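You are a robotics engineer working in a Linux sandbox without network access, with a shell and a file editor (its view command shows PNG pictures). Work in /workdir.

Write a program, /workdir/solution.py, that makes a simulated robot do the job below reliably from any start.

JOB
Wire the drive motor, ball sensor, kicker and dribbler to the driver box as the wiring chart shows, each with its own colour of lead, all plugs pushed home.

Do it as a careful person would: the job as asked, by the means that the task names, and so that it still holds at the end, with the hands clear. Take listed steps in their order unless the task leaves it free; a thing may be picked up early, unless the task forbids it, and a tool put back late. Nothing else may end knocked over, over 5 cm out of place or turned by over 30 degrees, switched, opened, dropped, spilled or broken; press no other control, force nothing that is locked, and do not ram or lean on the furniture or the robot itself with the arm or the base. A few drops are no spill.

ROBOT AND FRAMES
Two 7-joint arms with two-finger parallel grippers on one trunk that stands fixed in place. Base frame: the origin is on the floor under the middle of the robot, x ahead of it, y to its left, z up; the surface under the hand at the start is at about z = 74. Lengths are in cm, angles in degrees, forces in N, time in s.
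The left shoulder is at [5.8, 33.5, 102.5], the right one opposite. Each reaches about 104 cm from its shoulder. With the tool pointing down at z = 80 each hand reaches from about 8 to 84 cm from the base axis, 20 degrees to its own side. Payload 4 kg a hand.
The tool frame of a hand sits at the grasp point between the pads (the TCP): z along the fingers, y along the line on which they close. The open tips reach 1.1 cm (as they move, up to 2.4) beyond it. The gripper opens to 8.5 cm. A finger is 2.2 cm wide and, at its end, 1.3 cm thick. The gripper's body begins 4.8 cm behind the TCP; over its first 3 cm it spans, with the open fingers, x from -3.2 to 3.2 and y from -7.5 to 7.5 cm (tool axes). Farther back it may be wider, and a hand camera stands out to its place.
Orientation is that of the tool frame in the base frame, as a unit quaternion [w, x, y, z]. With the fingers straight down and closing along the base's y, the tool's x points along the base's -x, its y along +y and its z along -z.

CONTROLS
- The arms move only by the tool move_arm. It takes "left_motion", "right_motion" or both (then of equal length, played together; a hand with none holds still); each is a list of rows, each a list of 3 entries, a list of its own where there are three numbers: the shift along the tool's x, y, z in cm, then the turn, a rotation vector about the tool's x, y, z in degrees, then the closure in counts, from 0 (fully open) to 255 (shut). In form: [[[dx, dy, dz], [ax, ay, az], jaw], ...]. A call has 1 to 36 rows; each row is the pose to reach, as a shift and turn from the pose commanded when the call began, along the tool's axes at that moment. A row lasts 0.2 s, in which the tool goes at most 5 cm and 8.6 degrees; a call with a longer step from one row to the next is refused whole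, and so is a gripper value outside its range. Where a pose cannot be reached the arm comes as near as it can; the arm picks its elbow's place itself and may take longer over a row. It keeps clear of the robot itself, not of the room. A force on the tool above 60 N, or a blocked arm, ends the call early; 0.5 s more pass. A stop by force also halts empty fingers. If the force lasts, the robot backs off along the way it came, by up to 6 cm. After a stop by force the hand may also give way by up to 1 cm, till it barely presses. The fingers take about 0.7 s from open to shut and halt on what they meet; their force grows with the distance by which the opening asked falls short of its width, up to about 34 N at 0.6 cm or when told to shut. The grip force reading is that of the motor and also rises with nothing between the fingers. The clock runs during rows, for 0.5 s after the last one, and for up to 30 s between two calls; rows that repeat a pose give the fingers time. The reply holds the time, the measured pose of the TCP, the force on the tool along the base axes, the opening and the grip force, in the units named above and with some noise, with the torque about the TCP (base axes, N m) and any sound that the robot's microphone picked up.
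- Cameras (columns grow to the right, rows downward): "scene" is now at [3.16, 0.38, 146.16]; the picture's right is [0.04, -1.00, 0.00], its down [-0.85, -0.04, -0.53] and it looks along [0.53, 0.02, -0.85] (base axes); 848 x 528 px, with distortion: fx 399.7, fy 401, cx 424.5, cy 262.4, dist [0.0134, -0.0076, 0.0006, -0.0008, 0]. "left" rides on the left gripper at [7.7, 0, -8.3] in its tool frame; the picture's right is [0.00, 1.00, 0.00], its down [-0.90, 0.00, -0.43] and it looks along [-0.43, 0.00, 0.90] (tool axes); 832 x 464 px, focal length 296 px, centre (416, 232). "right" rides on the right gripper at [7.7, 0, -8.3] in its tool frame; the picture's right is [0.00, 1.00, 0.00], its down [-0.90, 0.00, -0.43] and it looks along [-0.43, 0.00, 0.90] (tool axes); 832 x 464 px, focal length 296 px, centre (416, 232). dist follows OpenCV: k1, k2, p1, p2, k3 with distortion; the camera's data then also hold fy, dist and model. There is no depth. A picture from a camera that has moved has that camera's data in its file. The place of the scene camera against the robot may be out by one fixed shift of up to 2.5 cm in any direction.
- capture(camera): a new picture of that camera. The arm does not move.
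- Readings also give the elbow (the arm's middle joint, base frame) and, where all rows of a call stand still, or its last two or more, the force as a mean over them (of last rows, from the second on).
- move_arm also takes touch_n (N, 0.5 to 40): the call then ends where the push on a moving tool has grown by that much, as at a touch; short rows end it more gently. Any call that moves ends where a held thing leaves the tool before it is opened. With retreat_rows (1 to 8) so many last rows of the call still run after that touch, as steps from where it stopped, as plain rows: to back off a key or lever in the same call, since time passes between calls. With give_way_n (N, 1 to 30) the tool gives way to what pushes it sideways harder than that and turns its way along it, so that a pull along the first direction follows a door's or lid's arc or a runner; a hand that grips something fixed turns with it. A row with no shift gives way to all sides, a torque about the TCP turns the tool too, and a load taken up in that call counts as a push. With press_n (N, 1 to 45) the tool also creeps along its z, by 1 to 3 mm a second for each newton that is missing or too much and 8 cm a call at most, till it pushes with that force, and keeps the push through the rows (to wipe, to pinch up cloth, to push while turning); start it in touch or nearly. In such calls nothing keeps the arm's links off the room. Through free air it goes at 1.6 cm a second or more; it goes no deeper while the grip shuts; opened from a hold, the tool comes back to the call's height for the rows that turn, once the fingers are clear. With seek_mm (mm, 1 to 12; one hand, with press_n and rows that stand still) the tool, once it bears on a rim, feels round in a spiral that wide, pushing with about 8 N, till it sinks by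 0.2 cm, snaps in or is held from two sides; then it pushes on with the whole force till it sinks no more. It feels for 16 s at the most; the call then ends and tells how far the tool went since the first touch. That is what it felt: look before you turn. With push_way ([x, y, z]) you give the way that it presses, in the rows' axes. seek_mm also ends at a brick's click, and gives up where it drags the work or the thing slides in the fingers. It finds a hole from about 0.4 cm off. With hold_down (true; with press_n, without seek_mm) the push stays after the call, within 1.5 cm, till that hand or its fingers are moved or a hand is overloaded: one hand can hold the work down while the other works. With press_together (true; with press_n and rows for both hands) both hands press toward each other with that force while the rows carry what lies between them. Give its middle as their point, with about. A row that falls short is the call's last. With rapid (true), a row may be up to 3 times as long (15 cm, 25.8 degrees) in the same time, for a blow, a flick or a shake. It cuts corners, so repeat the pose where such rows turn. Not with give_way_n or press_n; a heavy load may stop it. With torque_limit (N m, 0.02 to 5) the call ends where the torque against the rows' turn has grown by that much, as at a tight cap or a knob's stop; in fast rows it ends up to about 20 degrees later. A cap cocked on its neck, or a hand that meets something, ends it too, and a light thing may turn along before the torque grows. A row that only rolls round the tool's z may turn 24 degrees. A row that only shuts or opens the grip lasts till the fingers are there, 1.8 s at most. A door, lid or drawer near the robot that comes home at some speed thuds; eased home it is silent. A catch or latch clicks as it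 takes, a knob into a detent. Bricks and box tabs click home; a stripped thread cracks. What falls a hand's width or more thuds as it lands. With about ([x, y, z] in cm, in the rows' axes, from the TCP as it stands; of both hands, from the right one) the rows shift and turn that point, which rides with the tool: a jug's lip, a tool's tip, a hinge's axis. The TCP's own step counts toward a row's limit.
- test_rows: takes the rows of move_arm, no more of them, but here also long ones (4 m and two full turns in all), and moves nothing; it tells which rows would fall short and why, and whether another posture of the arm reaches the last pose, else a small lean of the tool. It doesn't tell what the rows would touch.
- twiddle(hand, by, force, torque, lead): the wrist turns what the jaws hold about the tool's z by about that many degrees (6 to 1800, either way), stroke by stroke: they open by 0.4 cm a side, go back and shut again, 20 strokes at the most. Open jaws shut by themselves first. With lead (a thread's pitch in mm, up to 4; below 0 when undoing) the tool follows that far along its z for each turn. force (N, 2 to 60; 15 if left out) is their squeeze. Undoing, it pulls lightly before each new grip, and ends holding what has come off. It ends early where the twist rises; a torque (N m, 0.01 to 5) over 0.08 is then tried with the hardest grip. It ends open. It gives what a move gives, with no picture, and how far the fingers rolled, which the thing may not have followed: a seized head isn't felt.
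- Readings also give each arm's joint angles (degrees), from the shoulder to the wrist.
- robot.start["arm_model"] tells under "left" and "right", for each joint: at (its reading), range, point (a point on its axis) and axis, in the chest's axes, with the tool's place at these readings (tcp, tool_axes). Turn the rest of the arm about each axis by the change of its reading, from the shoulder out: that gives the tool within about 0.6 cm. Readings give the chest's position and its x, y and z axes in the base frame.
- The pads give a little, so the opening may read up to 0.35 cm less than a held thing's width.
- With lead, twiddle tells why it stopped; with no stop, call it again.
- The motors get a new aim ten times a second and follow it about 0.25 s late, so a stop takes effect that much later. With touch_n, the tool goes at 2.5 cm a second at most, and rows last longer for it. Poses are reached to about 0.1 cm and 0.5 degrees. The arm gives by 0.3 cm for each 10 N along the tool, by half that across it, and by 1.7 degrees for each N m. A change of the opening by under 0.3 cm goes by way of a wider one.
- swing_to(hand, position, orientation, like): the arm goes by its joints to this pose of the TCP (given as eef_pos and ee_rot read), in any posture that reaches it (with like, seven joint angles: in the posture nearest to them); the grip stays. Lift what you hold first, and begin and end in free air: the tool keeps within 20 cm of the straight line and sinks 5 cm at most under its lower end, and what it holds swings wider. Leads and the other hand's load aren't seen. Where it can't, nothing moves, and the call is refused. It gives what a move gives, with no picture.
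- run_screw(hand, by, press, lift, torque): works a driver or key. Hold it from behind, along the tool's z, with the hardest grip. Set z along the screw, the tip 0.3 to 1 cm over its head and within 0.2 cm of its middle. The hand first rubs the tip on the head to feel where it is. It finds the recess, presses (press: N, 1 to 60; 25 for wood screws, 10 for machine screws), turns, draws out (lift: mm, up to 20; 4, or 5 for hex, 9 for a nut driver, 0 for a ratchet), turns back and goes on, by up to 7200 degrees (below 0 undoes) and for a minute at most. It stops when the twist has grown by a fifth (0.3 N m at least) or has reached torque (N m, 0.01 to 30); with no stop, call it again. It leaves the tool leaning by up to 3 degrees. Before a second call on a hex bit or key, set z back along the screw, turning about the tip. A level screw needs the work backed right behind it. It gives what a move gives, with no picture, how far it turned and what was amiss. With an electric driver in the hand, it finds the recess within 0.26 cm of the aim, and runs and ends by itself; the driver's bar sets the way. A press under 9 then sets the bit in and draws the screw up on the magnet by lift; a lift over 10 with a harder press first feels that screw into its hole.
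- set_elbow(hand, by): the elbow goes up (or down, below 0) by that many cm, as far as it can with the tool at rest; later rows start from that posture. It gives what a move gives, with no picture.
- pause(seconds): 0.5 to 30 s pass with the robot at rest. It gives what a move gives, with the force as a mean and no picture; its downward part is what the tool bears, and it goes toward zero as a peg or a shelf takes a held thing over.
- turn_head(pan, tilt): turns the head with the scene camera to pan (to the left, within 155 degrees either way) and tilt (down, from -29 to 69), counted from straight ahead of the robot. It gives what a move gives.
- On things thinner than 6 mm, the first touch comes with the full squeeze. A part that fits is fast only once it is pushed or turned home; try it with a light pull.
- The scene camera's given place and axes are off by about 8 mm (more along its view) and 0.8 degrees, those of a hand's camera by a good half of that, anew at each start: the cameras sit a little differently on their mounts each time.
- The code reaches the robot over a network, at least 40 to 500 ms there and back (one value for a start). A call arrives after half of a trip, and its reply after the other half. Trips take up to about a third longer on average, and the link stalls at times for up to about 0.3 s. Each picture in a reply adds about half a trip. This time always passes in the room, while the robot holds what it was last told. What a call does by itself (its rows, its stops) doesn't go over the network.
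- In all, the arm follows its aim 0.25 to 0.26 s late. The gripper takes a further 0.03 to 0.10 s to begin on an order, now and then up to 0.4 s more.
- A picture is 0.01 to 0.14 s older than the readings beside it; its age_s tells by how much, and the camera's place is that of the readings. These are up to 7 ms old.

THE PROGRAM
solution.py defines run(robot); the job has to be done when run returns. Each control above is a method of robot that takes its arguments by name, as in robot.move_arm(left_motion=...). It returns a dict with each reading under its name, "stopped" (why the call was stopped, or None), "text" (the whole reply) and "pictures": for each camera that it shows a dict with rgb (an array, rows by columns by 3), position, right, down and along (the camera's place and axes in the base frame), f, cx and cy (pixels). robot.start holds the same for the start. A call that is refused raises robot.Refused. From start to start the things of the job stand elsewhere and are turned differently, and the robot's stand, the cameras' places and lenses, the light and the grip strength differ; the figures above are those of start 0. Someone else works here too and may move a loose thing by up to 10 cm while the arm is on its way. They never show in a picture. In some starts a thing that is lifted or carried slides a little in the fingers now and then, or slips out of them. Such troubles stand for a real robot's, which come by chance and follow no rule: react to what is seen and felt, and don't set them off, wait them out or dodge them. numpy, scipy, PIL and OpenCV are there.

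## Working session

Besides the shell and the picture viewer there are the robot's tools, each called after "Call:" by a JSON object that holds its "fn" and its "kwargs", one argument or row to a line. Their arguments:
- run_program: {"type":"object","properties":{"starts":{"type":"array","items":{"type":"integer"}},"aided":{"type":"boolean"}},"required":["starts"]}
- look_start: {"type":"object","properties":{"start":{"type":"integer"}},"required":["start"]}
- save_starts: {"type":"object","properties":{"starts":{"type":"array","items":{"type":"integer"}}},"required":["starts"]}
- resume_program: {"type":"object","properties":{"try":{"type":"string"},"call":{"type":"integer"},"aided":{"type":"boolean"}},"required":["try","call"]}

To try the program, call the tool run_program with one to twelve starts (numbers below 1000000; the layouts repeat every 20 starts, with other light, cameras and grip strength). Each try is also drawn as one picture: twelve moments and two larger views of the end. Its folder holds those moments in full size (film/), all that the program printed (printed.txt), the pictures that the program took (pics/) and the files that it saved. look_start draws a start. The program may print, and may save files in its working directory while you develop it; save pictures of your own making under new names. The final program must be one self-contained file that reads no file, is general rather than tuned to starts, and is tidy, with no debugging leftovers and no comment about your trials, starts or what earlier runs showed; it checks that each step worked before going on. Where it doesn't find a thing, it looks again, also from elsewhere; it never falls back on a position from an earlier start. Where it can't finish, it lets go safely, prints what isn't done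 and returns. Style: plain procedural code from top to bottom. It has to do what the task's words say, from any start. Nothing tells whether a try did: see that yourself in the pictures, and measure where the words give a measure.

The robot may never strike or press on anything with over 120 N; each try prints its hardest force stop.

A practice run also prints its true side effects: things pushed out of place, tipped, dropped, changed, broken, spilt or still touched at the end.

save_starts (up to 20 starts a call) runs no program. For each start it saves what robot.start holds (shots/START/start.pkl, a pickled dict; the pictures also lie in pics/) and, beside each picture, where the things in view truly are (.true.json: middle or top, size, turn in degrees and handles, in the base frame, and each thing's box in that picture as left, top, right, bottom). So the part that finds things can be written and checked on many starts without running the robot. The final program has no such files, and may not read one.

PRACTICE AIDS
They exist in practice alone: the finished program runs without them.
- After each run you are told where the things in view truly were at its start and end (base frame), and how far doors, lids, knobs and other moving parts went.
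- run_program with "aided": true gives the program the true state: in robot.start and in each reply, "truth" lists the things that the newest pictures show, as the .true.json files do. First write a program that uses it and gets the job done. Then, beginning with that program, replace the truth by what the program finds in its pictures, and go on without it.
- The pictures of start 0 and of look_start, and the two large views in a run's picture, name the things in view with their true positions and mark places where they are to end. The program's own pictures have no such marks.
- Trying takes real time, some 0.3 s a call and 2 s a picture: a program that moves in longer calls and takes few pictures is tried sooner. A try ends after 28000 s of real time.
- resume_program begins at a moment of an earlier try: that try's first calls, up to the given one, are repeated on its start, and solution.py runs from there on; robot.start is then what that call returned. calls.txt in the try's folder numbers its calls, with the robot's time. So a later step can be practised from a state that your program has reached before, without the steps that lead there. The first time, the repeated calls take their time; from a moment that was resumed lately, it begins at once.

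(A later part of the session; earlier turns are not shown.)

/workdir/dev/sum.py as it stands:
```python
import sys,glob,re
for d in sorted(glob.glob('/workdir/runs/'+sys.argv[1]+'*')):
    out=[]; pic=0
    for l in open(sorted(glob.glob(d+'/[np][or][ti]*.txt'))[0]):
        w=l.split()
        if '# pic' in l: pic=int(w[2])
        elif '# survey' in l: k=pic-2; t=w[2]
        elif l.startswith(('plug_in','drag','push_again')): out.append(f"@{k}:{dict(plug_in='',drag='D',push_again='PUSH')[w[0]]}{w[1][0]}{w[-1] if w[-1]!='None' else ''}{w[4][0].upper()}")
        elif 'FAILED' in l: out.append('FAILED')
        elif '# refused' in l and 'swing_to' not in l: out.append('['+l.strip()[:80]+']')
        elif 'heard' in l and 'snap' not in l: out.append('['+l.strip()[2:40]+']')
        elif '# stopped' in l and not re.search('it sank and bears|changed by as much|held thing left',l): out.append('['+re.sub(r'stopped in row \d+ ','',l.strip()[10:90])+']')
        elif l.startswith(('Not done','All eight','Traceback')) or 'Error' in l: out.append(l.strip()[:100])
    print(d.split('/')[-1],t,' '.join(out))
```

Call:
{"fn": "run_program", "kwargs": {
  "starts": [20,22,23,24,26,27,29,31,32,33,34,35]
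}}

```text
start 20: the program ran to its end; ended at 956 s after 456 calls; force stops 0; side effects: none; picture: runs/018_start20/film.png
truly, at the start (base frame, cm): red lead middle [32.9, 18.1, 74.3]; red plug middle [31.0, 5.3, 74.7], turned 102.0 degrees; red plug middle [36.2, 5.6, 74.7], turned 50.0 degrees; yellow lead middle [39.9, -27.3, 74.4]; yellow plug middle [41.5, -14.2, 74.7], turned -110.0 degrees; yellow plug middle [46.5, -15.8, 74.7], turned 178.0 degrees; blue lead middle [45.1, 20.0, 74.3]; blue plug middle [46.4, 7.1, 74.7], turned -179.0 degrees; blue plug middle [51.4, 8.6, 74.7], turned 164.0 degrees; green lead middle [40.6, -13.1, 74.3]; green plug middle [40.4, -0.1, 74.7], turned 121.0 degrees; green plug middle [45.5, -1.1, 74.7], turned 90.0 degrees; wiring chart middle [74.7, -3.2, 87.3], turned -88.0 degrees
truly, at the end (base frame, cm): red lead middle [42.3, 15.9, 76.4]; red plug middle [52.6, 1.8, 78.4], turned -28.0 degrees; red plug middle [52.5, 30.0, 78.4], turned -6.0 degrees; yellow lead middle [42.2, 2.8, 76.2]; yellow plug middle [52.8, 17.0, 78.3], turned 74.0 degrees; yellow plug middle [52.8, -5.4, 78.3], turned 68.0 degrees; blue lead middle [41.8, -3.7, 76.3]; blue plug middle [52.5, -16.9, 78.4], turned -48.0 degrees; blue plug middle [52.5, 5.4, 78.4], turned -25.0 degrees; green lead middle [42.3, -15.8, 76.4]; green plug middle [52.5, -1.8, 78.4], turned -160.0 degrees; green plug middle [52.5, -30.0, 78.4], turned -161.0 degrees
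All eight plugs are home.   # wall 1363 cpu 180

start 22: the program ran to its end; ended at 1293 s after 568 calls; force stops 0; side effects: none; picture: runs/018_start22/film.png
truly, at the start (base frame, cm): red lead middle [28.7, 18.9, 74.3]; red plug middle [23.3, 7.1, 74.7], turned 86.0 degrees; red plug middle [28.4, 5.9, 74.7], turned 34.0 degrees; yellow lead middle [42.5, -18.3, 74.3]; yellow plug middle [33.2, -9.2, 74.7], turned -58.0 degrees; yellow plug middle [37.3, -6.1, 74.7], turned -19.0 degrees; blue lead middle [43.6, 27.9, 74.3]; blue plug middle [38.4, 16.0, 74.7], turned 151.0 degrees; blue plug middle [43.4, 14.9, 74.7], turned 135.0 degrees; green lead middle [29.8, -13.7, 74.3]; green plug middle [25.2, -1.7, 74.7], turned 124.0 degrees; green plug middle [30.3, -0.6, 74.7], turned 88.0 degrees; wiring chart middle [72.6, -0.7, 87.3], turned -82.0 degrees
truly, at the end (base frame, cm): red lead middle [42.8, 21.9, 77.2]; red plug middle [47.5, 6.8, 78.4], turned -3.0 degrees; red plug middle [47.5, 35.0, 78.4], turned 5.0 degrees; yellow lead middle [36.4, 10.5, 75.7]; yellow plug middle [47.8, 22.0, 78.3], turned 60.0 degrees; yellow plug middle [47.8, -0.4, 78.3], turned -77.0 degrees; blue lead middle [37.6, -1.2, 76.1]; blue plug middle [47.5, -12.0, 78.3], turned -64.0 degrees; blue plug middle [47.6, 10.4, 78.3], turned 89.0 degrees; green lead middle [37.3, -10.7, 76.4]; green plug middle [47.5, 3.2, 78.4], turned 171.0 degrees; green plug middle [47.5, -25.0, 78.4], turned -171.0 degrees
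All eight plugs are home.   # wall 1703 cpu 221

start 23: the program ran to its end; ended at 955 s after 438 calls; force stops 0; side effects: none; picture: runs/018_start23/film.png
truly, at the start (base frame, cm): red lead middle [40.5, 6.0, 74.3]; red plug middle [41.1, -7.0, 74.7], turned -99.0 degrees; red plug middle [46.0, -5.8, 74.7], turned 123.0 degrees; yellow lead middle [60.4, -28.4, 74.3]; yellow plug middle [55.4, -16.5, 74.7], turned -80.0 degrees; yellow plug middle [60.4, -15.0, 74.7], turned 39.0 degrees; blue lead middle [49.5, 7.8, 74.3]; blue plug middle [53.1, -4.6, 74.7], turned -66.0 degrees; blue plug middle [57.8, -2.2, 74.7], turned 151.0 degrees; green lead middle [44.7, -29.7, 74.3]; green plug middle [41.5, -17.1, 74.7], turned 175.0 degrees; green plug middle [46.7, -16.9, 74.7], turned 108.0 degrees
truly, at the end (base frame, cm): red lead middle [52.3, 5.9, 76.3]; red plug middle [62.6, -8.2, 78.3], turned -96.0 degrees; red plug middle [62.5, 20.0, 78.3], turned -2.0 degrees; yellow lead middle [51.5, -4.5, 76.1]; yellow plug middle [62.8, 7.0, 78.3], turned -122.0 degrees; yellow plug middle [62.8, -15.4, 78.3], turned -89.0 degrees; blue lead middle [51.2, -15.6, 76.0]; blue plug middle [62.5, -27.0, 78.4], turned 7.0 degrees; blue plug middle [62.5, -4.6, 78.3], turned 89.0 degrees; green lead middle [52.3, -25.9, 76.4]; green plug middle [62.5, -11.8, 78.4], turned -157.0 degrees; green plug middle [62.5, -40.0, 78.4], turned -178.0 degrees
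All eight plugs are home.   # wall 1398 cpu 175

start 24: the program ran to its end; ended at 1097 s after 519 calls; force stops 0; side effects: none; picture: runs/018_start24/film.png
truly, at the start (base frame, cm): red lead middle [26.7, 21.1, 74.3]; red plug middle [25.7, 8.1, 74.7], turned 106.0 degrees; red plug middle [30.8, 8.8, 74.7], turned 54.0 degrees; yellow lead middle [43.2, -28.4, 74.3]; yellow plug middle [39.5, -15.7, 74.7], turned -93.0 degrees; yellow plug middle [44.7, -15.2, 74.7], turned -81.0 degrees; blue lead middle [42.0, 15.1, 74.3]; blue plug middle [36.3, 3.4, 74.7], turned 149.0 degrees; blue plug middle [41.3, 2.1, 74.7], turned 132.0 degrees; green lead middle [35.5, -35.0, 74.3]; green plug middle [32.6, -22.4, 74.7], turned 173.0 degrees; green plug middle [37.8, -22.3, 74.7], turned 107.0 degrees; wiring chart middle [71.7, -8.5, 87.3], turned -80.0 degrees
truly, at the end (base frame, cm): red lead middle [37.3, 10.9, 76.4]; red plug middle [47.5, -3.2, 78.4], turned 14.0 degrees; red plug middle [47.5, 25.0, 78.3], turned 27.0 degrees; yellow lead middle [41.3, 4.5, 77.1]; yellow plug middle [47.8, 12.0, 78.3], turned 175.0 degrees; yellow plug middle [47.8, -10.4, 78.3], turned 94.0 degrees; blue lead middle [36.9, -8.7, 76.9]; blue plug middle [47.5, -21.9, 78.3], turned -81.0 degrees; blue plug middle [47.5, 0.4, 78.3], turned -84.0 degrees; green lead middle [37.3, -20.9, 76.6]; green plug middle [47.5, -6.8, 78.4], turned -177.0 degrees; green plug middle [47.5, -35.0, 78.4], turned 176.0 degrees
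All eight plugs are home.   # wall 1568 cpu 198

start 26: the program ran to its end; ended at 1175 s after 550 calls; force stops 0; side effects: none; picture: runs/018_start26/film.png
truly, at the start (base frame, cm): red lead middle [35.0, 26.3, 74.3]; red plug middle [25.0, 18.0, 74.7], turned -152.0 degrees; red plug middle [29.1, 14.8, 74.7], turned 37.0 degrees; yellow lead middle [34.9, -13.2, 74.4]; yellow plug middle [40.3, -1.1, 74.7], turned -45.0 degrees; yellow plug middle [44.5, -4.2, 74.7], turned -38.0 degrees; blue lead middle [30.7, 13.9, 74.3]; blue plug middle [29.2, 0.9, 74.7], turned 114.0 degrees; blue plug middle [34.3, 2.0, 74.7], turned 13.0 degrees; green lead middle [29.1, -24.3, 74.3]; green plug middle [24.9, -12.0, 74.7], turned 174.0 degrees; green plug middle [30.1, -11.3, 74.7], turned 108.0 degrees; wiring chart middle [72.5, 4.3, 87.3], turned -99.0 degrees
truly, at the end (base frame, cm): red lead middle [37.2, 15.8, 76.4]; red plug middle [47.5, 1.8, 78.4], turned 28.0 degrees; red plug middle [47.5, 30.0, 78.4], turned 33.0 degrees; yellow lead middle [36.2, 5.0, 76.0]; yellow plug middle [47.8, 17.0, 78.3], turned -82.0 degrees; yellow plug middle [47.8, -5.4, 78.3], turned 152.0 degrees; blue lead middle [37.0, -8.7, 75.9]; blue plug middle [47.4, -17.0, 78.3], turned 90.0 degrees; blue plug middle [47.5, 5.4, 78.3], turned 91.0 degrees; green lead middle [37.7, -14.4, 76.5]; green plug middle [47.5, -1.8, 78.4], turned -154.0 degrees; green plug middle [47.5, -29.9, 78.4], turned -173.0 degrees
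All eight plugs are home.   # wall 1711 cpu 204

start 27: the program ran to its end; ended at 1232 s after 511 calls; force stops 0; side effects: none; picture: runs/018_start27/film.png
truly, at the start (base frame, cm): red lead middle [30.8, 26.4, 74.3]; red plug middle [26.1, 14.4, 74.7], turned 89.0 degrees; red plug middle [31.2, 13.5, 74.7], turned 37.0 degrees; yellow lead middle [38.0, -13.3, 74.3]; yellow plug middle [37.9, -0.1, 74.7], turned -117.0 degrees; yellow plug middle [43.0, -1.1, 74.7], turned -101.0 degrees; blue lead middle [48.5, 31.1, 74.3]; blue plug middle [41.0, 20.6, 74.7], turned 83.0 degrees; blue plug middle [45.7, 18.3, 74.7], turned 70.0 degrees; green lead middle [34.2, -4.8, 74.3]; green plug middle [32.1, 5.9, 74.7], turned -149.0 degrees; green plug middle [36.7, 8.3, 74.7], turned 61.0 degrees
truly, at the end (base frame, cm): red lead middle [42.4, 24.8, 76.5]; red plug middle [52.5, 11.8, 78.3], turned 49.0 degrees; red plug middle [52.5, 40.0, 78.4], turned 0.0 degrees; yellow lead middle [42.1, 18.5, 76.2]; yellow plug middle [52.7, 27.0, 78.3], turned -55.0 degrees; yellow plug middle [52.7, 4.6, 78.3], turned 5.0 degrees; blue lead middle [41.4, 6.1, 76.0]; blue plug middle [52.5, -6.9, 78.3], turned -96.0 degrees; blue plug middle [52.5, 15.5, 78.3], turned -102.0 degrees; green lead middle [42.6, -5.0, 76.4]; green plug middle [52.5, 8.2, 78.4], turned -144.0 degrees; green plug middle [52.5, -20.0, 78.4], turned -154.0 degrees
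All eight plugs are home.   # wall 1590 cpu 178

start 29: the program ran to its end; ended at 1180 s after 473 calls; force stops 0; side effects: none; picture: runs/018_start29/film.png
truly, at the start (base frame, cm): red lead middle [27.1, 19.5, 74.3]; red plug middle [27.3, 6.5, 74.7], turned 111.0 degrees; red plug middle [32.4, 7.6, 74.7], turned 59.0 degrees; yellow lead middle [49.0, -14.2, 74.3]; yellow plug middle [42.5, -3.4, 74.7], turned -75.0 degrees; yellow plug middle [47.2, -1.0, 74.7], turned 116.0 degrees; blue lead middle [51.5, 34.8, 74.3]; blue plug middle [47.6, 23.8, 74.7], turned -18.0 degrees; blue plug middle [52.2, 21.3, 74.7], turned 138.0 degrees; green lead middle [45.5, -25.0, 74.3]; green plug middle [41.7, -12.6, 74.7], turned 177.0 degrees; green plug middle [46.9, -12.1, 74.7], turned -99.0 degrees; wiring chart middle [80.8, 12.7, 87.3], turned -90.0 degrees
truly, at the end (base frame, cm): red lead middle [42.8, 21.3, 76.4]; red plug middle [52.6, 6.8, 78.3], turned 52.0 degrees; red plug middle [52.6, 35.0, 78.3], turned -71.0 degrees; yellow lead middle [41.3, 10.6, 75.7]; yellow plug middle [52.8, 22.0, 78.3], turned -93.0 degrees; yellow plug middle [52.8, -0.4, 78.3], turned -50.0 degrees; blue lead middle [43.8, -1.3, 76.6]; blue plug middle [52.6, -12.0, 78.3], turned -90.0 degrees; blue plug middle [52.6, 10.4, 78.3], turned -126.0 degrees; green lead middle [42.3, -10.8, 76.4]; green plug middle [52.5, 3.2, 78.4], turned -176.0 degrees; green plug middle [52.5, -25.0, 78.4], turned -163.0 degrees
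All eight plugs are home.   # wall 1544 cpu 178

start 31: the program ran to its end; ended at 1197 s after 507 calls; force stops 0; side effects: none; picture: runs/018_start31/film.png
truly, at the start (base frame, cm): red lead middle [44.9, 12.4, 74.3]; red plug middle [37.5, 1.7, 74.7], turned 76.0 degrees; red plug middle [42.3, -0.3, 74.7], turned 24.0 degrees; yellow lead middle [56.7, -24.0, 74.3]; yellow plug middle [52.1, -11.6, 74.7], turned -89.0 degrees; yellow plug middle [57.3, -10.8, 74.7], turned -77.0 degrees; blue lead middle [57.5, 13.9, 74.3]; blue plug middle [53.0, 1.8, 74.7], turned 155.0 degrees; blue plug middle [58.1, 1.0, 74.7], turned 138.0 degrees; green lead middle [45.6, -32.4, 74.3]; green plug middle [37.0, -22.7, 74.7], turned -158.0 degrees; green plug middle [41.5, -20.1, 74.7], turned 135.0 degrees
truly, at the end (base frame, cm): red lead middle [52.3, 5.9, 76.5]; red plug middle [62.5, -8.2, 78.4], turned -27.0 degrees; red plug middle [62.5, 20.0, 78.4], turned -19.0 degrees; yellow lead middle [51.3, -4.5, 76.0]; yellow plug middle [62.8, 7.0, 78.3], turned -71.0 degrees; yellow plug middle [62.8, -15.4, 78.3], turned -49.0 degrees; blue lead middle [51.2, -15.6, 76.1]; blue plug middle [62.5, -27.0, 78.4], turned 1.0 degrees; blue plug middle [62.5, -4.6, 78.3], turned -59.0 degrees; green lead middle [52.3, -25.8, 76.4]; green plug middle [62.5, -11.8, 78.4], turned -176.0 degrees; green plug middle [62.5, -40.0, 78.4], turned -173.0 degrees
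All eight plugs are home.   # wall 1611 cpu 195

start 32: the program ran to its end; ended at 874 s after 429 calls; force stops 0; side effects: none; picture: runs/018_start32/film.png
truly, at the start (base frame, cm): red lead middle [32.4, 24.2, 74.3]; red plug middle [27.3, 12.3, 74.7], turned 87.0 degrees; red plug middle [32.4, 11.3, 74.7], turned 35.0 degrees; yellow lead middle [39.5, -28.0, 74.3]; yellow plug middle [45.3, -16.2, 74.7], turned -114.0 degrees; yellow plug middle [49.5, -19.3, 74.7], turned -146.0 degrees; blue lead middle [42.0, 7.9, 74.3]; blue plug middle [41.7, -5.1, 74.7], turned 174.0 degrees; blue plug middle [46.9, -4.1, 74.7], turned 157.0 degrees; green lead middle [29.4, -30.2, 74.3]; green plug middle [28.6, -17.3, 74.7], turned 122.0 degrees; green plug middle [33.7, -18.0, 74.7], turned -108.0 degrees; wiring chart middle [77.3, -10.0, 87.3], turned -98.0 degrees
truly, at the end (base frame, cm): red lead middle [42.3, 15.9, 76.3]; red plug middle [52.5, 1.8, 78.4], turned 8.0 degrees; red plug middle [52.6, 30.0, 78.3], turned 98.0 degrees; yellow lead middle [42.0, 4.7, 76.3]; yellow plug middle [52.8, 17.0, 78.3], turned -104.0 degrees; yellow plug middle [52.8, -5.4, 78.3], turned -86.0 degrees; blue lead middle [42.5, -2.0, 76.2]; blue plug middle [52.5, -16.9, 78.3], turned -100.0 degrees; blue plug middle [52.5, 5.4, 78.3], turned 95.0 degrees; green lead middle [42.3, -15.9, 76.4]; green plug middle [52.5, -1.8, 78.4], turned 159.0 degrees; green plug middle [52.5, -30.0, 78.4], turned 177.0 degrees
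All eight plugs are home.   # wall 1283 cpu 148

start 33: the program ran to its end; ended at 1160 s after 502 calls; force stops 0; side effects: none; picture: runs/018_start33/film.png
truly, at the start (base frame, cm): red lead middle [23.1, 29.5, 74.3]; red plug middle [22.1, 16.6, 74.7], turned 106.0 degrees; red plug middle [27.3, 17.2, 74.7], turned 54.0 degrees; yellow lead middle [46.4, -23.1, 74.3]; yellow plug middle [42.6, -11.3, 74.7], turned -91.0 degrees; yellow plug middle [47.4, -9.5, 74.7], turned 34.0 degrees; blue lead middle [34.7, 16.6, 74.3]; blue plug middle [37.7, 4.0, 74.7], turned -172.0 degrees; blue plug middle [42.4, 6.2, 74.7], turned 172.0 degrees; green lead middle [28.7, -5.6, 74.3]; green plug middle [28.2, 7.4, 74.7], turned 163.0 degrees; green plug middle [33.3, 6.6, 74.7], turned 96.0 degrees; wiring chart middle [71.4, 6.5, 87.3], turned -82.0 degrees
truly, at the end (base frame, cm): red lead middle [37.3, 20.7, 76.5]; red plug middle [47.5, 6.8, 78.4], turned 14.0 degrees; red plug middle [47.5, 35.0, 78.4], turned 3.0 degrees; yellow lead middle [44.1, 12.9, 76.9]; yellow plug middle [47.8, 22.0, 78.3], turned 149.0 degrees; yellow plug middle [47.7, -0.4, 78.3], turned -84.0 degrees; blue lead middle [36.2, -0.2, 75.9]; blue plug middle [47.5, -11.9, 78.3], turned -72.0 degrees; blue plug middle [47.5, 10.4, 78.3], turned -2.0 degrees; green lead middle [37.3, -10.9, 76.4]; green plug middle [47.5, 3.2, 78.4], turned -152.0 degrees; green plug middle [47.5, -25.0, 78.4], turned -172.0 degrees
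All eight plugs are home.   # wall 1547 cpu 204

start 34: the program ran to its end; ended at 1390 s after 600 calls; force stops 0; side effects: none; picture: runs/018_start34/film.png
truly, at the start (base frame, cm): red lead middle [28.8, 11.7, 74.3]; red plug middle [25.5, -0.8, 74.7], turned 95.0 degrees; red plug middle [30.7, -1.1, 74.7], turned 43.0 degrees; yellow lead middle [36.5, -36.9, 74.3]; yellow plug middle [40.3, -24.3, 74.7], turned 62.0 degrees; yellow plug middle [44.8, -26.7, 74.7], turned -128.0 degrees; blue lead middle [43.8, -1.3, 74.3]; blue plug middle [43.3, -14.2, 74.7], turned 173.0 degrees; blue plug middle [48.4, -13.4, 74.7], turned 156.0 degrees; green lead middle [40.4, -25.8, 74.8]; green plug middle [33.5, -15.0, 74.7], turned 102.0 degrees; green plug middle [38.3, -13.1, 74.7], turned 114.0 degrees; wiring chart middle [74.3, -22.4, 87.3], turned -93.0 degrees
truly, at the end (base frame, cm): red lead middle [42.3, 5.9, 76.3]; red plug middle [52.5, -8.2, 78.4], turned -24.0 degrees; red plug middle [52.5, 20.0, 78.4], turned -9.0 degrees; yellow lead middle [41.2, -4.4, 76.2]; yellow plug middle [52.8, 7.0, 78.3], turned -125.0 degrees; yellow plug middle [52.8, -15.4, 78.3], turned -83.0 degrees; blue lead middle [41.2, -15.7, 75.8]; blue plug middle [52.5, -27.0, 78.2], turned 166.0 degrees; blue plug middle [52.5, -4.6, 78.3], turned -51.0 degrees; green lead middle [42.1, -25.7, 76.3]; green plug middle [52.5, -11.8, 78.4], turned 139.0 degrees; green plug middle [52.5, -40.0, 78.3], turned 138.0 degrees
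All eight plugs are home.   # wall 1910 cpu 262

start 35: the program ran to its end; ended at 1015 s after 463 calls; force stops 0; side effects: none; picture: runs/018_start35/film.png
truly, at the start (base frame, cm): red lead middle [25.5, 8.0, 74.3]; red plug middle [27.2, -4.8, 74.7], turned -159.0 degrees; red plug middle [32.1, -3.1, 74.7], turned -166.0 degrees; yellow lead middle [47.8, -29.4, 74.3]; yellow plug middle [38.9, -19.6, 74.7], turned 137.0 degrees; yellow plug middle [43.4, -16.9, 74.7], turned 120.0 degrees; blue lead middle [42.4, 17.4, 74.3]; blue plug middle [38.8, 4.9, 74.7], turned 159.0 degrees; blue plug middle [44.0, 4.5, 74.7], turned 142.0 degrees; green lead middle [35.8, -25.5, 74.3]; green plug middle [32.0, -13.8, 74.7], turned 156.0 degrees; green plug middle [36.9, -12.2, 74.7], turned 69.0 degrees
truly, at the end (base frame, cm): red lead middle [42.2, 11.0, 76.5]; red plug middle [52.5, -3.2, 78.4], turned -25.0 degrees; red plug middle [52.5, 25.0, 78.4], turned -2.0 degrees; yellow lead middle [41.5, 0.7, 76.2]; yellow plug middle [52.8, 12.0, 78.3], turned -158.0 degrees; yellow plug middle [52.8, -10.4, 78.3], turned -80.0 degrees; blue lead middle [41.2, -10.5, 76.0]; blue plug middle [52.4, -22.0, 78.4], turned -63.0 degrees; blue plug middle [52.5, 0.4, 78.3], turned -62.0 degrees; green lead middle [42.4, -20.3, 76.4]; green plug middle [52.5, -6.8, 78.4], turned -155.0 degrees; green plug middle [52.5, -35.0, 78.4], turned -165.0 degrees
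All eight plugs are home.   # wall 1399 cpu 172
```

```bash
cd /workdir; python3 dev/sum.py 018; for d in runs/018*; do echo -n "$(basename $d) snaps $(grep -c 'heard: snap' $d/notes.txt) "; grep "# survey" $d/notes.txt | tail -1 | cut -c18-; done
```

```text
018_start20 944.4 @15:DbL @19:DrL @23:y5L @29:y1L FAILED @33:DyL @37:y1L @43:DgR @47:b2L @53:b6L @59:r0L @65:r3L @71:g7R @77:g4R All eight plugs are home.
018_start22 1283.8 @15:DbL @19:DgL @23:DrL @27:y5R @33:y1R @39:b6L @45:DbL @49:DbL @53:DbL @57:DbL @61:b2L @67:DrL @71:r3L @77:r0L @83:g7R @89:g4L All eight plugs are home.
018_start23 942.4 @15:DyR @19:DrR @23:DgR @27:b2R @33:b6R @39:y5R @45:DyR @49:y1R @55:r0L @61:r3L @67:DgR @71:g7R @77:g4R All eight plugs are home.
018_start24 1086.7 @15:DrR @19:DgR @23:DyR @27:DyR FAILED @31:DyR @35:DyR @39:DyR @43:b2L @49:b6L @55:y5L @61:y1L @67:r0L @73:r3R @79:g7R @85:g4R All eight plugs are home.
018_start26 1162.6 @15:DyR @19:DyR @23:b2L @29:b6L @35:DrL @39:DrL @43:y1R @49:DgR @53:DgR @57:DyR @61:y5R @67:r0L @73:r3R @79:g4R @85:g7R All eight plugs are home.
018_start27 1219.6 @15:DbL @19:DrL @23:DgL @27:DgL FAILED @31:DgL @35:y5R @41:y1L @47:b2L @53:b6L @59:g7R @65:g4R @71:r3R @77:DrL FAILED @81:r0L All eight plugs are home.
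018_start29 1169.1 @15:DbL @19:DrL @23:DgR @27:y5R @33:y1R @39:DgR @43:b2L @49:b6L @55:r3R @61:DrR @65:r0L @71:g7R @77:g4L All eight plugs are home.
018_start31 1186.1 @15:DrR @19:DgR @23:DbL @27:y5R @33:y1R @39:b2L @45:DbL @49:DbL @53:b6R FAILED @57:DbR @61:b6R @67:r0L @73:r3L @79:g7R @85:g4R All eight plugs are home.
018_start32 863.1 @15:DyR @19:DrR @23:b2R @29:b6R FAILED @33:b6L @39:y5R @45:DyR @49:y1R @55:r0L @61:r3L @67:g7R @73:g4L All eight plugs are home.
018_start33 1148.8 @15:DyR @19:DgL @23:b2L @29:b6L @35:y5R @41:DyR @45:DyR @49:DyR @53:y1L @59:DgL @63:g7R @69:g4R @75:r3R @81:DrR @85:r0L All eight plugs are home.
018_start34 1381.3 @15:DrR @19:DyR @23:DgR @27:DgL @31:b2L @37:b6R @43:DyR @47:DyR @51:DyR @55:r0L @61:r3L @67:g7R @73:DgR @77:g4L @83:y5R @89:DyR @93:y1R All eight plugs are home.
018_start35 1001.5 @15:DyR @19:DrR @23:DgR @27:b2L @33:b6L @39:y5R @45:DyR @49:y1R @55:r0L @61:r3L @67:DgR @71:g7R @77:g4R All eight plugs are home.
018_start20 snaps 8 {0: -0.04, 1: -0.06, 2: -0.04, 3: -0.03, 4: -0.03, 5: -0.04, 6: -0.03, 7: -0.05}
018_start22 snaps 8  {0: -0.05, 1: -0.02, 2: -0.05, 3: -0.02, 4: -0.03, 5: -0.01, 6: -0.01, 7: -0.01}
018_start23 snaps 8 {0: -0.04, 1: -0.03, 2: 0.01, 3: -0.06, 4: -0.07, 5: -0.06, 6: -0.04, 7: -0.08}
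018_start24 snaps 8  {0: -0.09, 1: -0.09, 2: 0.0, 3: -0.06, 4: -0.06, 5: -0.07, 6: -0.04, 7: -0.06}
018_start26 snaps 8  {0: -0.01, 1: -0.02, 2: -0.0, 3: -0.01, 4: -0.0, 5: -0.04, 6: 0.05, 7: -0.02}
018_start27 snaps 8  {0: -0.04, 1: 0.05, 2: -0.01, 3: -0.02, 4: 0.02, 5: 0.03, 6: 0.01, 7: -0.03}
018_start29 snaps 8  {0: -0.05, 1: -0.04, 2: -0.06, 3: -0.05, 4: -0.06, 5: -0.06, 6: -0.08, 7: -0.07}
018_start31 snaps 8  {0: -0.02, 1: -0.03, 2: -0.0, 3: -0.05, 4: -0.03, 5: -0.03, 6: -0.02, 7: -0.0}
018_start32 snaps 8 {0: -0.02, 1: -0.02, 2: 0.02, 3: -0.02, 4: -0.02, 5: -0.02, 6: -0.03, 7: -0.03}
018_start33 snaps 8  {0: -0.01, 1: -0.0, 2: 0.01, 3: -0.01, 4: -0.0, 5: 0.0, 6: 0.0, 7: 0.02}
018_start34 snaps 8  {0: -0.03, 1: -0.05, 2: -0.01, 3: -0.07, 4: -0.03, 5: -0.06, 6: 0.04, 7: -0.02}
018_start35 snaps 8  {0: -0.02, 1: -0.03, 2: -0.0, 3: -0.03, 4: -0.01, 5: -0.03, 6: 0.07, 7: -0.01}
```

```bash
cd /workdir && ls dev && wc -l dev/p*.py solution.py && cat dev/build.py dev/hook.py && cat dev/p1_head.py
```

```text
base.py
build.py
cal.py
cal2.py
calls.py
cases.py
col.py
data.py
dry.py
ed.py
hook.py
kin.py
mont.py
off.py
p1_head.py
p2_see.py
p3_plugs.py
p4_handle.py
p5_main.py
pics.py
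plan.py
plugdim.py
rigdim.py
rod.py
sc.py
show.sh
sum.py
sum.sh
t_main.py
vis.py
   349 dev/p1_head.py
   272 dev/p2_see.py
   304 dev/p3_plugs.py
   570 dev/p4_handle.py
   169 dev/p5_main.py
     9 dev/pics.py
    26 dev/plan.py
    20 dev/plugdim.py
  1721 solution.py
  3440 total
# python3 dev/build.py [resume RUN] [extra.py]
import sys, glob, re
a = sys.argv[1:]
s = ''.join(open(f).read() for f in sorted(glob.glob('/workdir/dev/p[0-9]_*.py')))
h = open('/workdir/dev/hook.py').read()
if a and a[0] == 'resume':
    d = {}
    for l in open(sorted(glob.glob(f'/workdir/runs/{a[1]}/[np][or][ti]*.txt'))[0]):
        if 'camera set on' in l: name = l.split()[0]
        if '# mount' in l: d[name] = [float(x) for x in re.findall(r'-?\d+\.?\d*', l)][:13]
    h = h.replace('_RESUME = None', f'_RESUME = {d}')
    a = a[2:]
s += ''.join(open(f).read() for f in a) + h
compile(s, 'solution.py', 'exec')
open('/workdir/solution.py', 'w').write(s)


# ---- development only
import pickle as _pickle, time as _time, os as _os
_log = []
def _fmt(v):
    if isinstance(v, SimpleNamespace): return {k: _fmt(x) for k, x in vars(v).items()}
    if isinstance(v, list): return [_fmt(x) for x in v]
    return np.round(v, 2).tolist() if isinstance(v, (np.ndarray, float, np.floating)) else v
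def note(*a):
    print('  #', *[_fmt(v) for v in a])
def desc(p):
    return '%s %s ypr %s q %.2f' % (p.colour, np.round(p.centre, 2).tolist(), Rotation.from_matrix(p.axes).as_euler('ZYX', degrees=True).round(1).tolist(), p.quality)
class _Rec:
    def __init__(self, robot):
        self._r = robot; self.start = robot.start; self.Refused = robot.Refused; self.n = 0
    def __getattr__(self, name):
        def call(**kw):
            try:
                r = getattr(self._r, name)(**kw)
            except self._r.Refused as e:
                _log.append((name, kw, str(e))); print('  # refused', len(_log), name, e); raise
            s = dict(r); s['pictures'] = {c: dict(p, rgb=cv2.imencode('.png', p['rgb'])[1]) for c, p in r.get('pictures', {}).items()}
            _log.append((name, kw, s)); n = len(_log)
            if r.get('stopped'): print('  # stopped', n, r['stopped'][:110])
            for l in r['text'].split('\n'):
                if 'out of reach' in l or 'heard' in l: print('  #', n, l[:200])
            if name == 'capture': print('  # pic', sum(l[0] == 'capture' for l in _log) - 1, 'call', n)
            return r
        return call
_prepare = prepare
_RESUME = None
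def prepare(job):
    if _RESUME is None: return _prepare(job)
    job.wiring = {'red': [0, 3], 'yellow': [1, 5], 'blue': [2, 6], 'green': [4, 7]}
    for h in job.hands:
        v = _RESUME[h.name]
        h.mount, h.origin, h.frame, h.camera_offset = np.array(v[:6]), np.array(v[6:9]), turned('Z', v[9]), np.array(v[10:13])
    job.now = job.robot.pause(seconds=0.5)
    for h in job.hands:
        h.parked = bool(np.linalg.norm(np.array(reading(job, h, 'eef_pos')) - np.array(PARK) * [1, h.side, 1]) < 2)
        h.flipped = reading(job, h, 'joint angles')[5] < 0
        h.jaw = min(max(jaw_for(reading(job, h, 'finger_gap')), 0), 255)
_run = run
def run(robot):
    import contextlib, traceback
    t = _time.time()
    with open('notes.txt', 'w') as f, contextlib.redirect_stdout(f):
        try:
            _run(_Rec(robot))
        except Exception:
            traceback.print_exc(file=f)
            raise
        finally:
            _pickle.dump(({k: v for k, v in robot.start.items() if k != 'pictures'}, _log), open('log.pkl', 'wb'))
            print('  # wall', round(_time.time() - t), 'cpu', round(_time.process_time()))
    print(*open('notes.txt').read().split('\n')[-3:])
"""Wire the test rig's four devices to its driver box as the wiring chart shows.

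Lengths are in cm, angles in degrees. Once the rig is found, places are given in its frame: the
origin lies on the table under the middle of the row of sockets, x points into the sockets, y to
the left and z up. A plug's frame sits in the middle of its body, with x towards its pin.
"""
from collections import Counter
from functools import lru_cache
from itertools import permutations, product
from types import SimpleNamespace

import cv2
import numpy as np
from scipy import ndimage
from scipy.optimize import least_squares
from scipy.spatial import ConvexHull, KDTree
from scipy.spatial.transform import Rotation

X, Y, Z = np.eye(3)

# The robot.
TABLE_Z = 74.0
SHOULDER = np.array([5.8, 33.5, 102.5])
UPPER_ARM, FOREARM, WRIST_TO_TCP = 42.1, 31.5, 31.0
JOINT_LIMITS = np.array([175, 126, 175, 145, 175, 117, 175])
ELBOW_OUT = 55.0                  # how far the elbow is kept swung outwards from the top
CAMERA_IN_TOOL = np.array([7.9, 0.0, -9.3])
TIP = 2.37                        # how far the nearly shut fingers reach beyond the TCP
GIVE = 0.045                      # how far the hand gives for each newton
FINGER_ROW = 255                  # the fingers show only below this row of a hand's picture
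FULL_GAP = 8.53
PARK = (40, 50, 110)
FLIPPING_PLACES = ((38, 32, 110), (34, 44, 110), (42, 24, 112), PARK)

# The table's edges, the rig, and the blocks (lowest x, least and greatest |y|, top) it fills.
TABLE_FRONT, TABLE_SIDE = -32.0, 59.0
SOCKETS = np.array([[0.0, y, 4.25] for y in (30.0, 17.0, 5.4, 1.8, -1.8, -5.4, -17.0, -30.0)])
DEVICES, PORTS = (0, 1, 6, 7), (2, 3, 4, 5)
SOCKET_RADIUS = 0.75
RIG_BLOCKS = ((-0.7, 0, 35.8, 1.05), (0.0, 0, 34.5, 7.0), (1.4, 12, 34.5, 10.5),
              (2.2, 12, 34.5, 13.0), (4.4, 0, 12, 9.0), (8.0, 0, 45, 27.0))

# The leads: hue, least saturation and length of the pin for each colour.
HUE = {'red': 2.0, 'yellow': 46.0, 'blue': 221.0, 'green': 135.0}
LEAST_SATURATION = {'red': 0.33, 'yellow': 0.35, 'blue': 0.33, 'green': 0.25}
PIN = {'red': 1.0, 'yellow': 1.4, 'blue': 1.0, 'green': 1.0}
PLUG_HALF = np.array([1.4, 0.7, 0.7])
PLUG_WIDTH = 2 * PLUG_HALF[1]
PLUG_ROUNDING = 0.33
RELIEF_END = -2.4
CABLE_RADIUS = 0.19
CLEARLY_SEEN = 0.5                # the share of a plug's outline that has to show
LEAD_LENGTH = 47.5                # from the middle of one plug to that of the other
LINKS = 20                        # of the chain that stands for a lead when its moves are foreseen
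CABLE_FRICTION, PLUG_FRICTION = 0.0007, 0.013       # against the cable's bending stiffness

# The handling.
EASY_REACH = (26.0, 66.0)         # from a shoulder to what its hand takes from the table
LOOP_MARGIN = 3.5                 # how far loose plugs are kept from where a lead will hang
HOVER = 9.0                       # how far over a grip the hand takes its last look
CABLE_GAP, RELEASE_GAP = 1.6, 2.4
CARRY_HEIGHT, DRAG_HEIGHT = 8.5, 2.0
TUG = 5.5                         # the most that a lead is pulled with; more could unplug it
HOME_WITHIN = 0.16
STANDOFF = 0.6                    # between pin and socket before the push
NOSE_UP = {'red': 0.0, 'yellow': 2.5, 'blue': 0.0, 'green': 0.0}    # a thin pin dips when pushed


class Unfinished(Exception):
    """The job cannot be carried on."""


# ---------------------------------------------------------------- geometry

def turned(order, angles):
    return Rotation.from_euler(order, angles, degrees=True).as_matrix()


def unit(vector):
    return vector / np.linalg.norm(vector)


def wrapped(angle):
    return (angle + 180.0) % 360.0 - 180.0


def heading(yaw):
    return np.array([np.cos(np.radians(yaw)), np.sin(np.radians(yaw)), 0.0])


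def yaw_of(direction):
    return float(np.degrees(np.arctan2(direction[1], direction[0])))


def run_lengths(path):
    return np.r_[0, np.cumsum(np.linalg.norm(np.diff(path, axis=0), axis=1))]


def excess(values):
    return np.maximum(values, 0)


def off_table(places):
    """How far these places lie beyond the table's edge; below zero on the table."""
    return np.maximum(TABLE_FRONT - places[..., 0], np.abs(places[..., 1]) - TABLE_SIDE)


def tool_axes(angles):
    """Fingers down, the camera behind them as seen along yaw; lean tips the fingers forward."""
    yaw, lean, roll = angles
    return turned('ZXY', [yaw, roll, 180.0 - lean])


def tool_angles(axes):
    yaw, roll, pitch = Rotation.from_matrix(axes @ turned('Y', 180)).as_euler('ZXY', degrees=True)
    return np.array([yaw, -pitch, roll])


def ball(radius, count=60):
    height = np.linspace(-1, 1, count)
    angle = np.arange(count) * np.pi * (3 - np.sqrt(5))
    width = np.sqrt(1 - height ** 2)
    return radius * np.c_[height, width * np.cos(angle), width * np.sin(angle)]


def ring(x, radius, count=16):
    angle = np.arange(count) * 2 * np.pi / count
    return np.c_[np.full(count, x), radius * np.cos(angle), radius * np.sin(angle)]


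@lru_cache
def plug_parts(colour):
    """Points on the convex parts of a plug: body, strain relief, start of the cable and pin."""
    corners = np.array(list(product((-1, 1), repeat=3))) * (PLUG_HALF - PLUG_ROUNDING)
    return ((corners[:, None] + ball(PLUG_ROUNDING, 120)).reshape(-1, 3),
            np.r_[ring(-PLUG_HALF[0], 0.42), ring(RELIEF_END, 0.28)],
            np.r_[ring(RELIEF_END, CABLE_RADIUS), ring(RELIEF_END - 1, CABLE_RADIUS)],
            np.r_[ring(PLUG_HALF[0], 0.28), ring(PLUG_HALF[0] + PIN[colour], 0.2)])


def new_plug(colour, centre, axes):
    return SimpleNamespace(colour=colour, centre=centre, axes=axes, quality=0.0)


def seated_plug(colour, socket):
    return new_plug(colour, SOCKETS[socket] - PLUG_HALF[0] * X, np.eye(3))


def on_plug(plug, points):
    return plug.centre + points @ plug.axes.T


# ---------------------------------------------------------------- moving

def new_hand(name, side, start):
    return SimpleNamespace(name=name, side=side, jaw=0, yaw=0.0, parked=False,
                           flipped=start[f'{name}_joint angles'][5] < 0, origin=TABLE_Z * Z,
                           frame=np.eye(3), mount=np.zeros(6), camera_offset=np.zeros(3))


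def to_rig(hand, point):
    return (np.asarray(point, float) - hand.origin) @ hand.frame


def to_base(hand, point):
    return hand.origin + hand.frame @ point


def reading(job, hand, name):
    return job.now[f'{hand.name}_{name}']


def tool_pose(job, hand):
    w, x, y, z = reading(job, hand, 'ee_rot')
    axes = Rotation.from_quat([x, y, z, w]).as_matrix()
    return to_rig(hand, reading(job, hand, 'eef_pos')), hand.frame.T @ axes


def current_angles(job, hand):
    angles = tool_angles(tool_pose(job, hand)[1])
    angles[0] = hand.yaw + wrapped(angles[0] - hand.yaw)
    return angles


def felt(job, hand):
    return job.now.get(f'{hand.name}_mean force', reading(job, hand, 'force')) @ hand.frame


def send_rows(job, hand, rows, **options):
    """Play these rows; False if they were cut short, or if a feeling move ends under strain."""
    job.now = job.robot.move_arm(**{f'{hand.name}_motion': rows}, **options)
    strained = 'touch_n' in options and np.linalg.norm(felt(job, hand)) > TUG
    return not (job.now['stopped'] or strained)


def move(job, hand, stops, step=3.0, turn=7.0, settle=0, **options):
    """Go straight from stop to stop, each a place and its angles; False if cut short."""
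    place, angles = tool_pose(job, hand)[0], current_angles(job, hand)
    path = []
    for goal, goal_angles in stops:
        shift, change = np.asarray(goal) - place, np.asarray(goal_angles) - angles
        count = int(np.ceil(max(np.linalg.norm(shift) / step, np.linalg.norm(change) / turn, 1)))
        path += [(place + shift * k / count, angles + change * k / count)
                 for k in range(1, count + 1)]
        place, angles = path[-1]
    path += path[-1:] * settle
    while path:
        start, axes = tool_pose(job, hand)
        start_yaw, rows = current_angles(job, hand)[0], []
        while path and len(rows) < 36 and abs(path[0][1][0] - start_yaw) < 150:
            place, angles = path.pop(0)
            rotation = Rotation.from_matrix(axes.T @ tool_axes(angles)).as_rotvec(degrees=True)
            rows.append([((place - start) @ axes).tolist(), rotation.tolist(), hand.jaw])
        hand.yaw = (start_yaw + angles[0]) / 2
        if not send_rows(job, hand, rows, **options):
            return False
        if np.linalg.norm(tool_pose(job, hand)[0] - place) > 1.5:
            return False
    return True


def shift_by(job, hand, shift, **options):
    goal = tool_pose(job, hand)[0] + shift
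    return move(job, hand, [(goal, current_angles(job, hand))], **options)


def line_up(job, hand, place, angles, **options):
    """Go to a pose and take out most of what is left of the error; False if cut short."""
    goal, goal_angles = place, angles
    for _ in range(3):
        if not move(job, hand, [(goal, goal_angles)], step=1.0, settle=1, **options):
            return False
        now, now_angles = tool_pose(job, hand)[0], current_angles(job, hand)
        if np.linalg.norm(now - place) < 0.1 and np.abs(now_angles - angles).max() < 0.6:
            break
        goal, goal_angles = (now + place) / 2, (now_angles + angles) / 2
    return True


def jaw_for(gap):
    return int(round(255 * (1 - gap / FULL_GAP)))


def set_gap(job, hand, gap):
    hand.jaw = jaw_for(gap)
    send_rows(job, hand, [[[0, 0, 0], [0, 0, 0], hand.jaw]] * 3)
    return reading(job, hand, 'finger_gap')


def elbow_circle(hand, place, axes):
    """From the shoulder, mirrored to the left arm: the wrist, and the elbow by its swing."""
    wrist = to_base(hand, place - WRIST_TO_TCP * axes[:, 2]) * [1, hand.side, 1] - SHOULDER
    reach, line = np.linalg.norm(wrist), unit(wrist)
    along = min((reach ** 2 + UPPER_ARM ** 2 - FOREARM ** 2) / (2 * reach), UPPER_ARM - 0.01)
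    top = unit(Z - line * line[2]) * np.sqrt(UPPER_ARM ** 2 - along ** 2)
    return wrist, along * line, np.array([top, np.cross(top, line)])


def posture(hand, place, angles, flipped):
    """The joint angles that give this pose with the elbow out and the wrist flipped or not."""
    wrist, middle, spokes = elbow_circle(hand, place, tool_axes(angles))
    elbow = middle + heading(ELBOW_OUT)[:2] @ spokes
    upper, fore = unit(elbow), unit(wrist - elbow)
    hinge = unit(np.cross(upper, fore))
    mirror = np.diag([1, hand.side, 1])
    tool = mirror @ hand.frame @ tool_axes(angles) @ mirror @ turned('Z', 180)
    frames = [np.c_[np.cross(hinge, upper), hinge, upper],
              np.c_[np.cross(hinge, fore), hinge, fore].T @ tool]
    first, last = Rotation.from_matrix(frames).as_euler('ZYZ', degrees=True)
    if flipped:
        last = wrapped(last * [1, -1, 1] + [180, 0, 180])
    return np.r_[first * [-1, 1, 1], np.degrees(np.arccos(upper @ fore)), last]


def joint_room(hand, poses, flipped):
    """The least distance of any joint from its end along these poses."""
    joints = np.unwrap([posture(hand, *pose, flipped) for pose in poses], period=360, axis=0)
    return min((JOINT_LIMITS - np.abs(joints)).min(), joints[:, 3].min() - 27)


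def ease_elbow(job, hand):
    _, middle, spokes = elbow_circle(hand, *tool_pose(job, hand))
    elbow = reading(job, hand, 'elbow') * np.array([1, hand.side, 1]) - SHOULDER - middle
    swing = yaw_of(spokes @ elbow)
    if swing > 3 and abs(swing - ELBOW_OUT) > 14:
        by = (heading(ELBOW_OUT)[:2] @ spokes - elbow)[2]
        try:
            job.now = job.robot.set_elbow(hand=hand.name, by=float(by))
        except job.robot.Refused:
            print(f'the {hand.name} elbow stays where it is')


def travel(job, hand, place, angles, **options):
    """A long straight move, made in stages so that the elbow stays out."""
    start, start_angles = tool_pose(job, hand)[0], current_angles(job, hand)
    shift, change = np.asarray(place) - start, np.asarray(angles) - start_angles
    count = int(np.ceil(max(np.linalg.norm(shift) / 24, np.linalg.norm(change) / 100, 0.1)))
    for stage in np.arange(1, count + 1) / count:
        stop = start + stage * shift, start_angles + stage * change
        if not move(job, hand, [stop], **options):
            return False
        ease_elbow(job, hand)
    return True


def rise(job, hand, height):
    """Bring the hand straight up, and out from over the rig."""
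    place, angles = tool_pose(job, hand)[0], current_angles(job, hand)
    if place[2] < height - 1:
        above = np.array([place[0], place[1], height])
        upright = (angles[0], 0, 0)
        move(job, hand, [(above, angles), ([min(above[0], -8), above[1], height], upright)])


def set_wrist(job, hand, flipped, places):
    """Swing the arm, out at its side, into the posture with the wrist flipped or not."""
    for place in places:
        place = to_rig(hand, np.array(place) * [1, hand.side, 1])
        travel(job, hand, place, (0, 0, 0), step=4.0)
        for state in dict.fromkeys((hand.flipped, flipped)):
            try:
                job.now = job.robot.swing_to(
                    hand=hand.name, position=to_base(hand, place).tolist(),
                    orientation=[0.0, 0.0, 1.0, 0.0],
                    like=posture(hand, place, (0, 0, 0), state).tolist())
            except job.robot.Refused:
                continue
        hand.yaw, hand.flipped = 0.0, reading(job, hand, 'joint angles')[5] < 0
        if hand.flipped == flipped:
            return


def park(job, hand):
    if not hand.parked:
        rise(job, hand, 24)
        hand.jaw = 0
        set_wrist(job, hand, hand.flipped, [PARK])
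        hand.parked = True


def take_over(job, hand, flipped=None):
    """Make this hand the working one, with the other out of the way."""
    for other in job.hands:
        if other is not hand:
            park(job, other)
    if flipped is not None and flipped != hand.flipped:
        rise(job, hand, 24)
        set_wrist(job, hand, flipped, FLIPPING_PLACES)
    hand.parked = False
```

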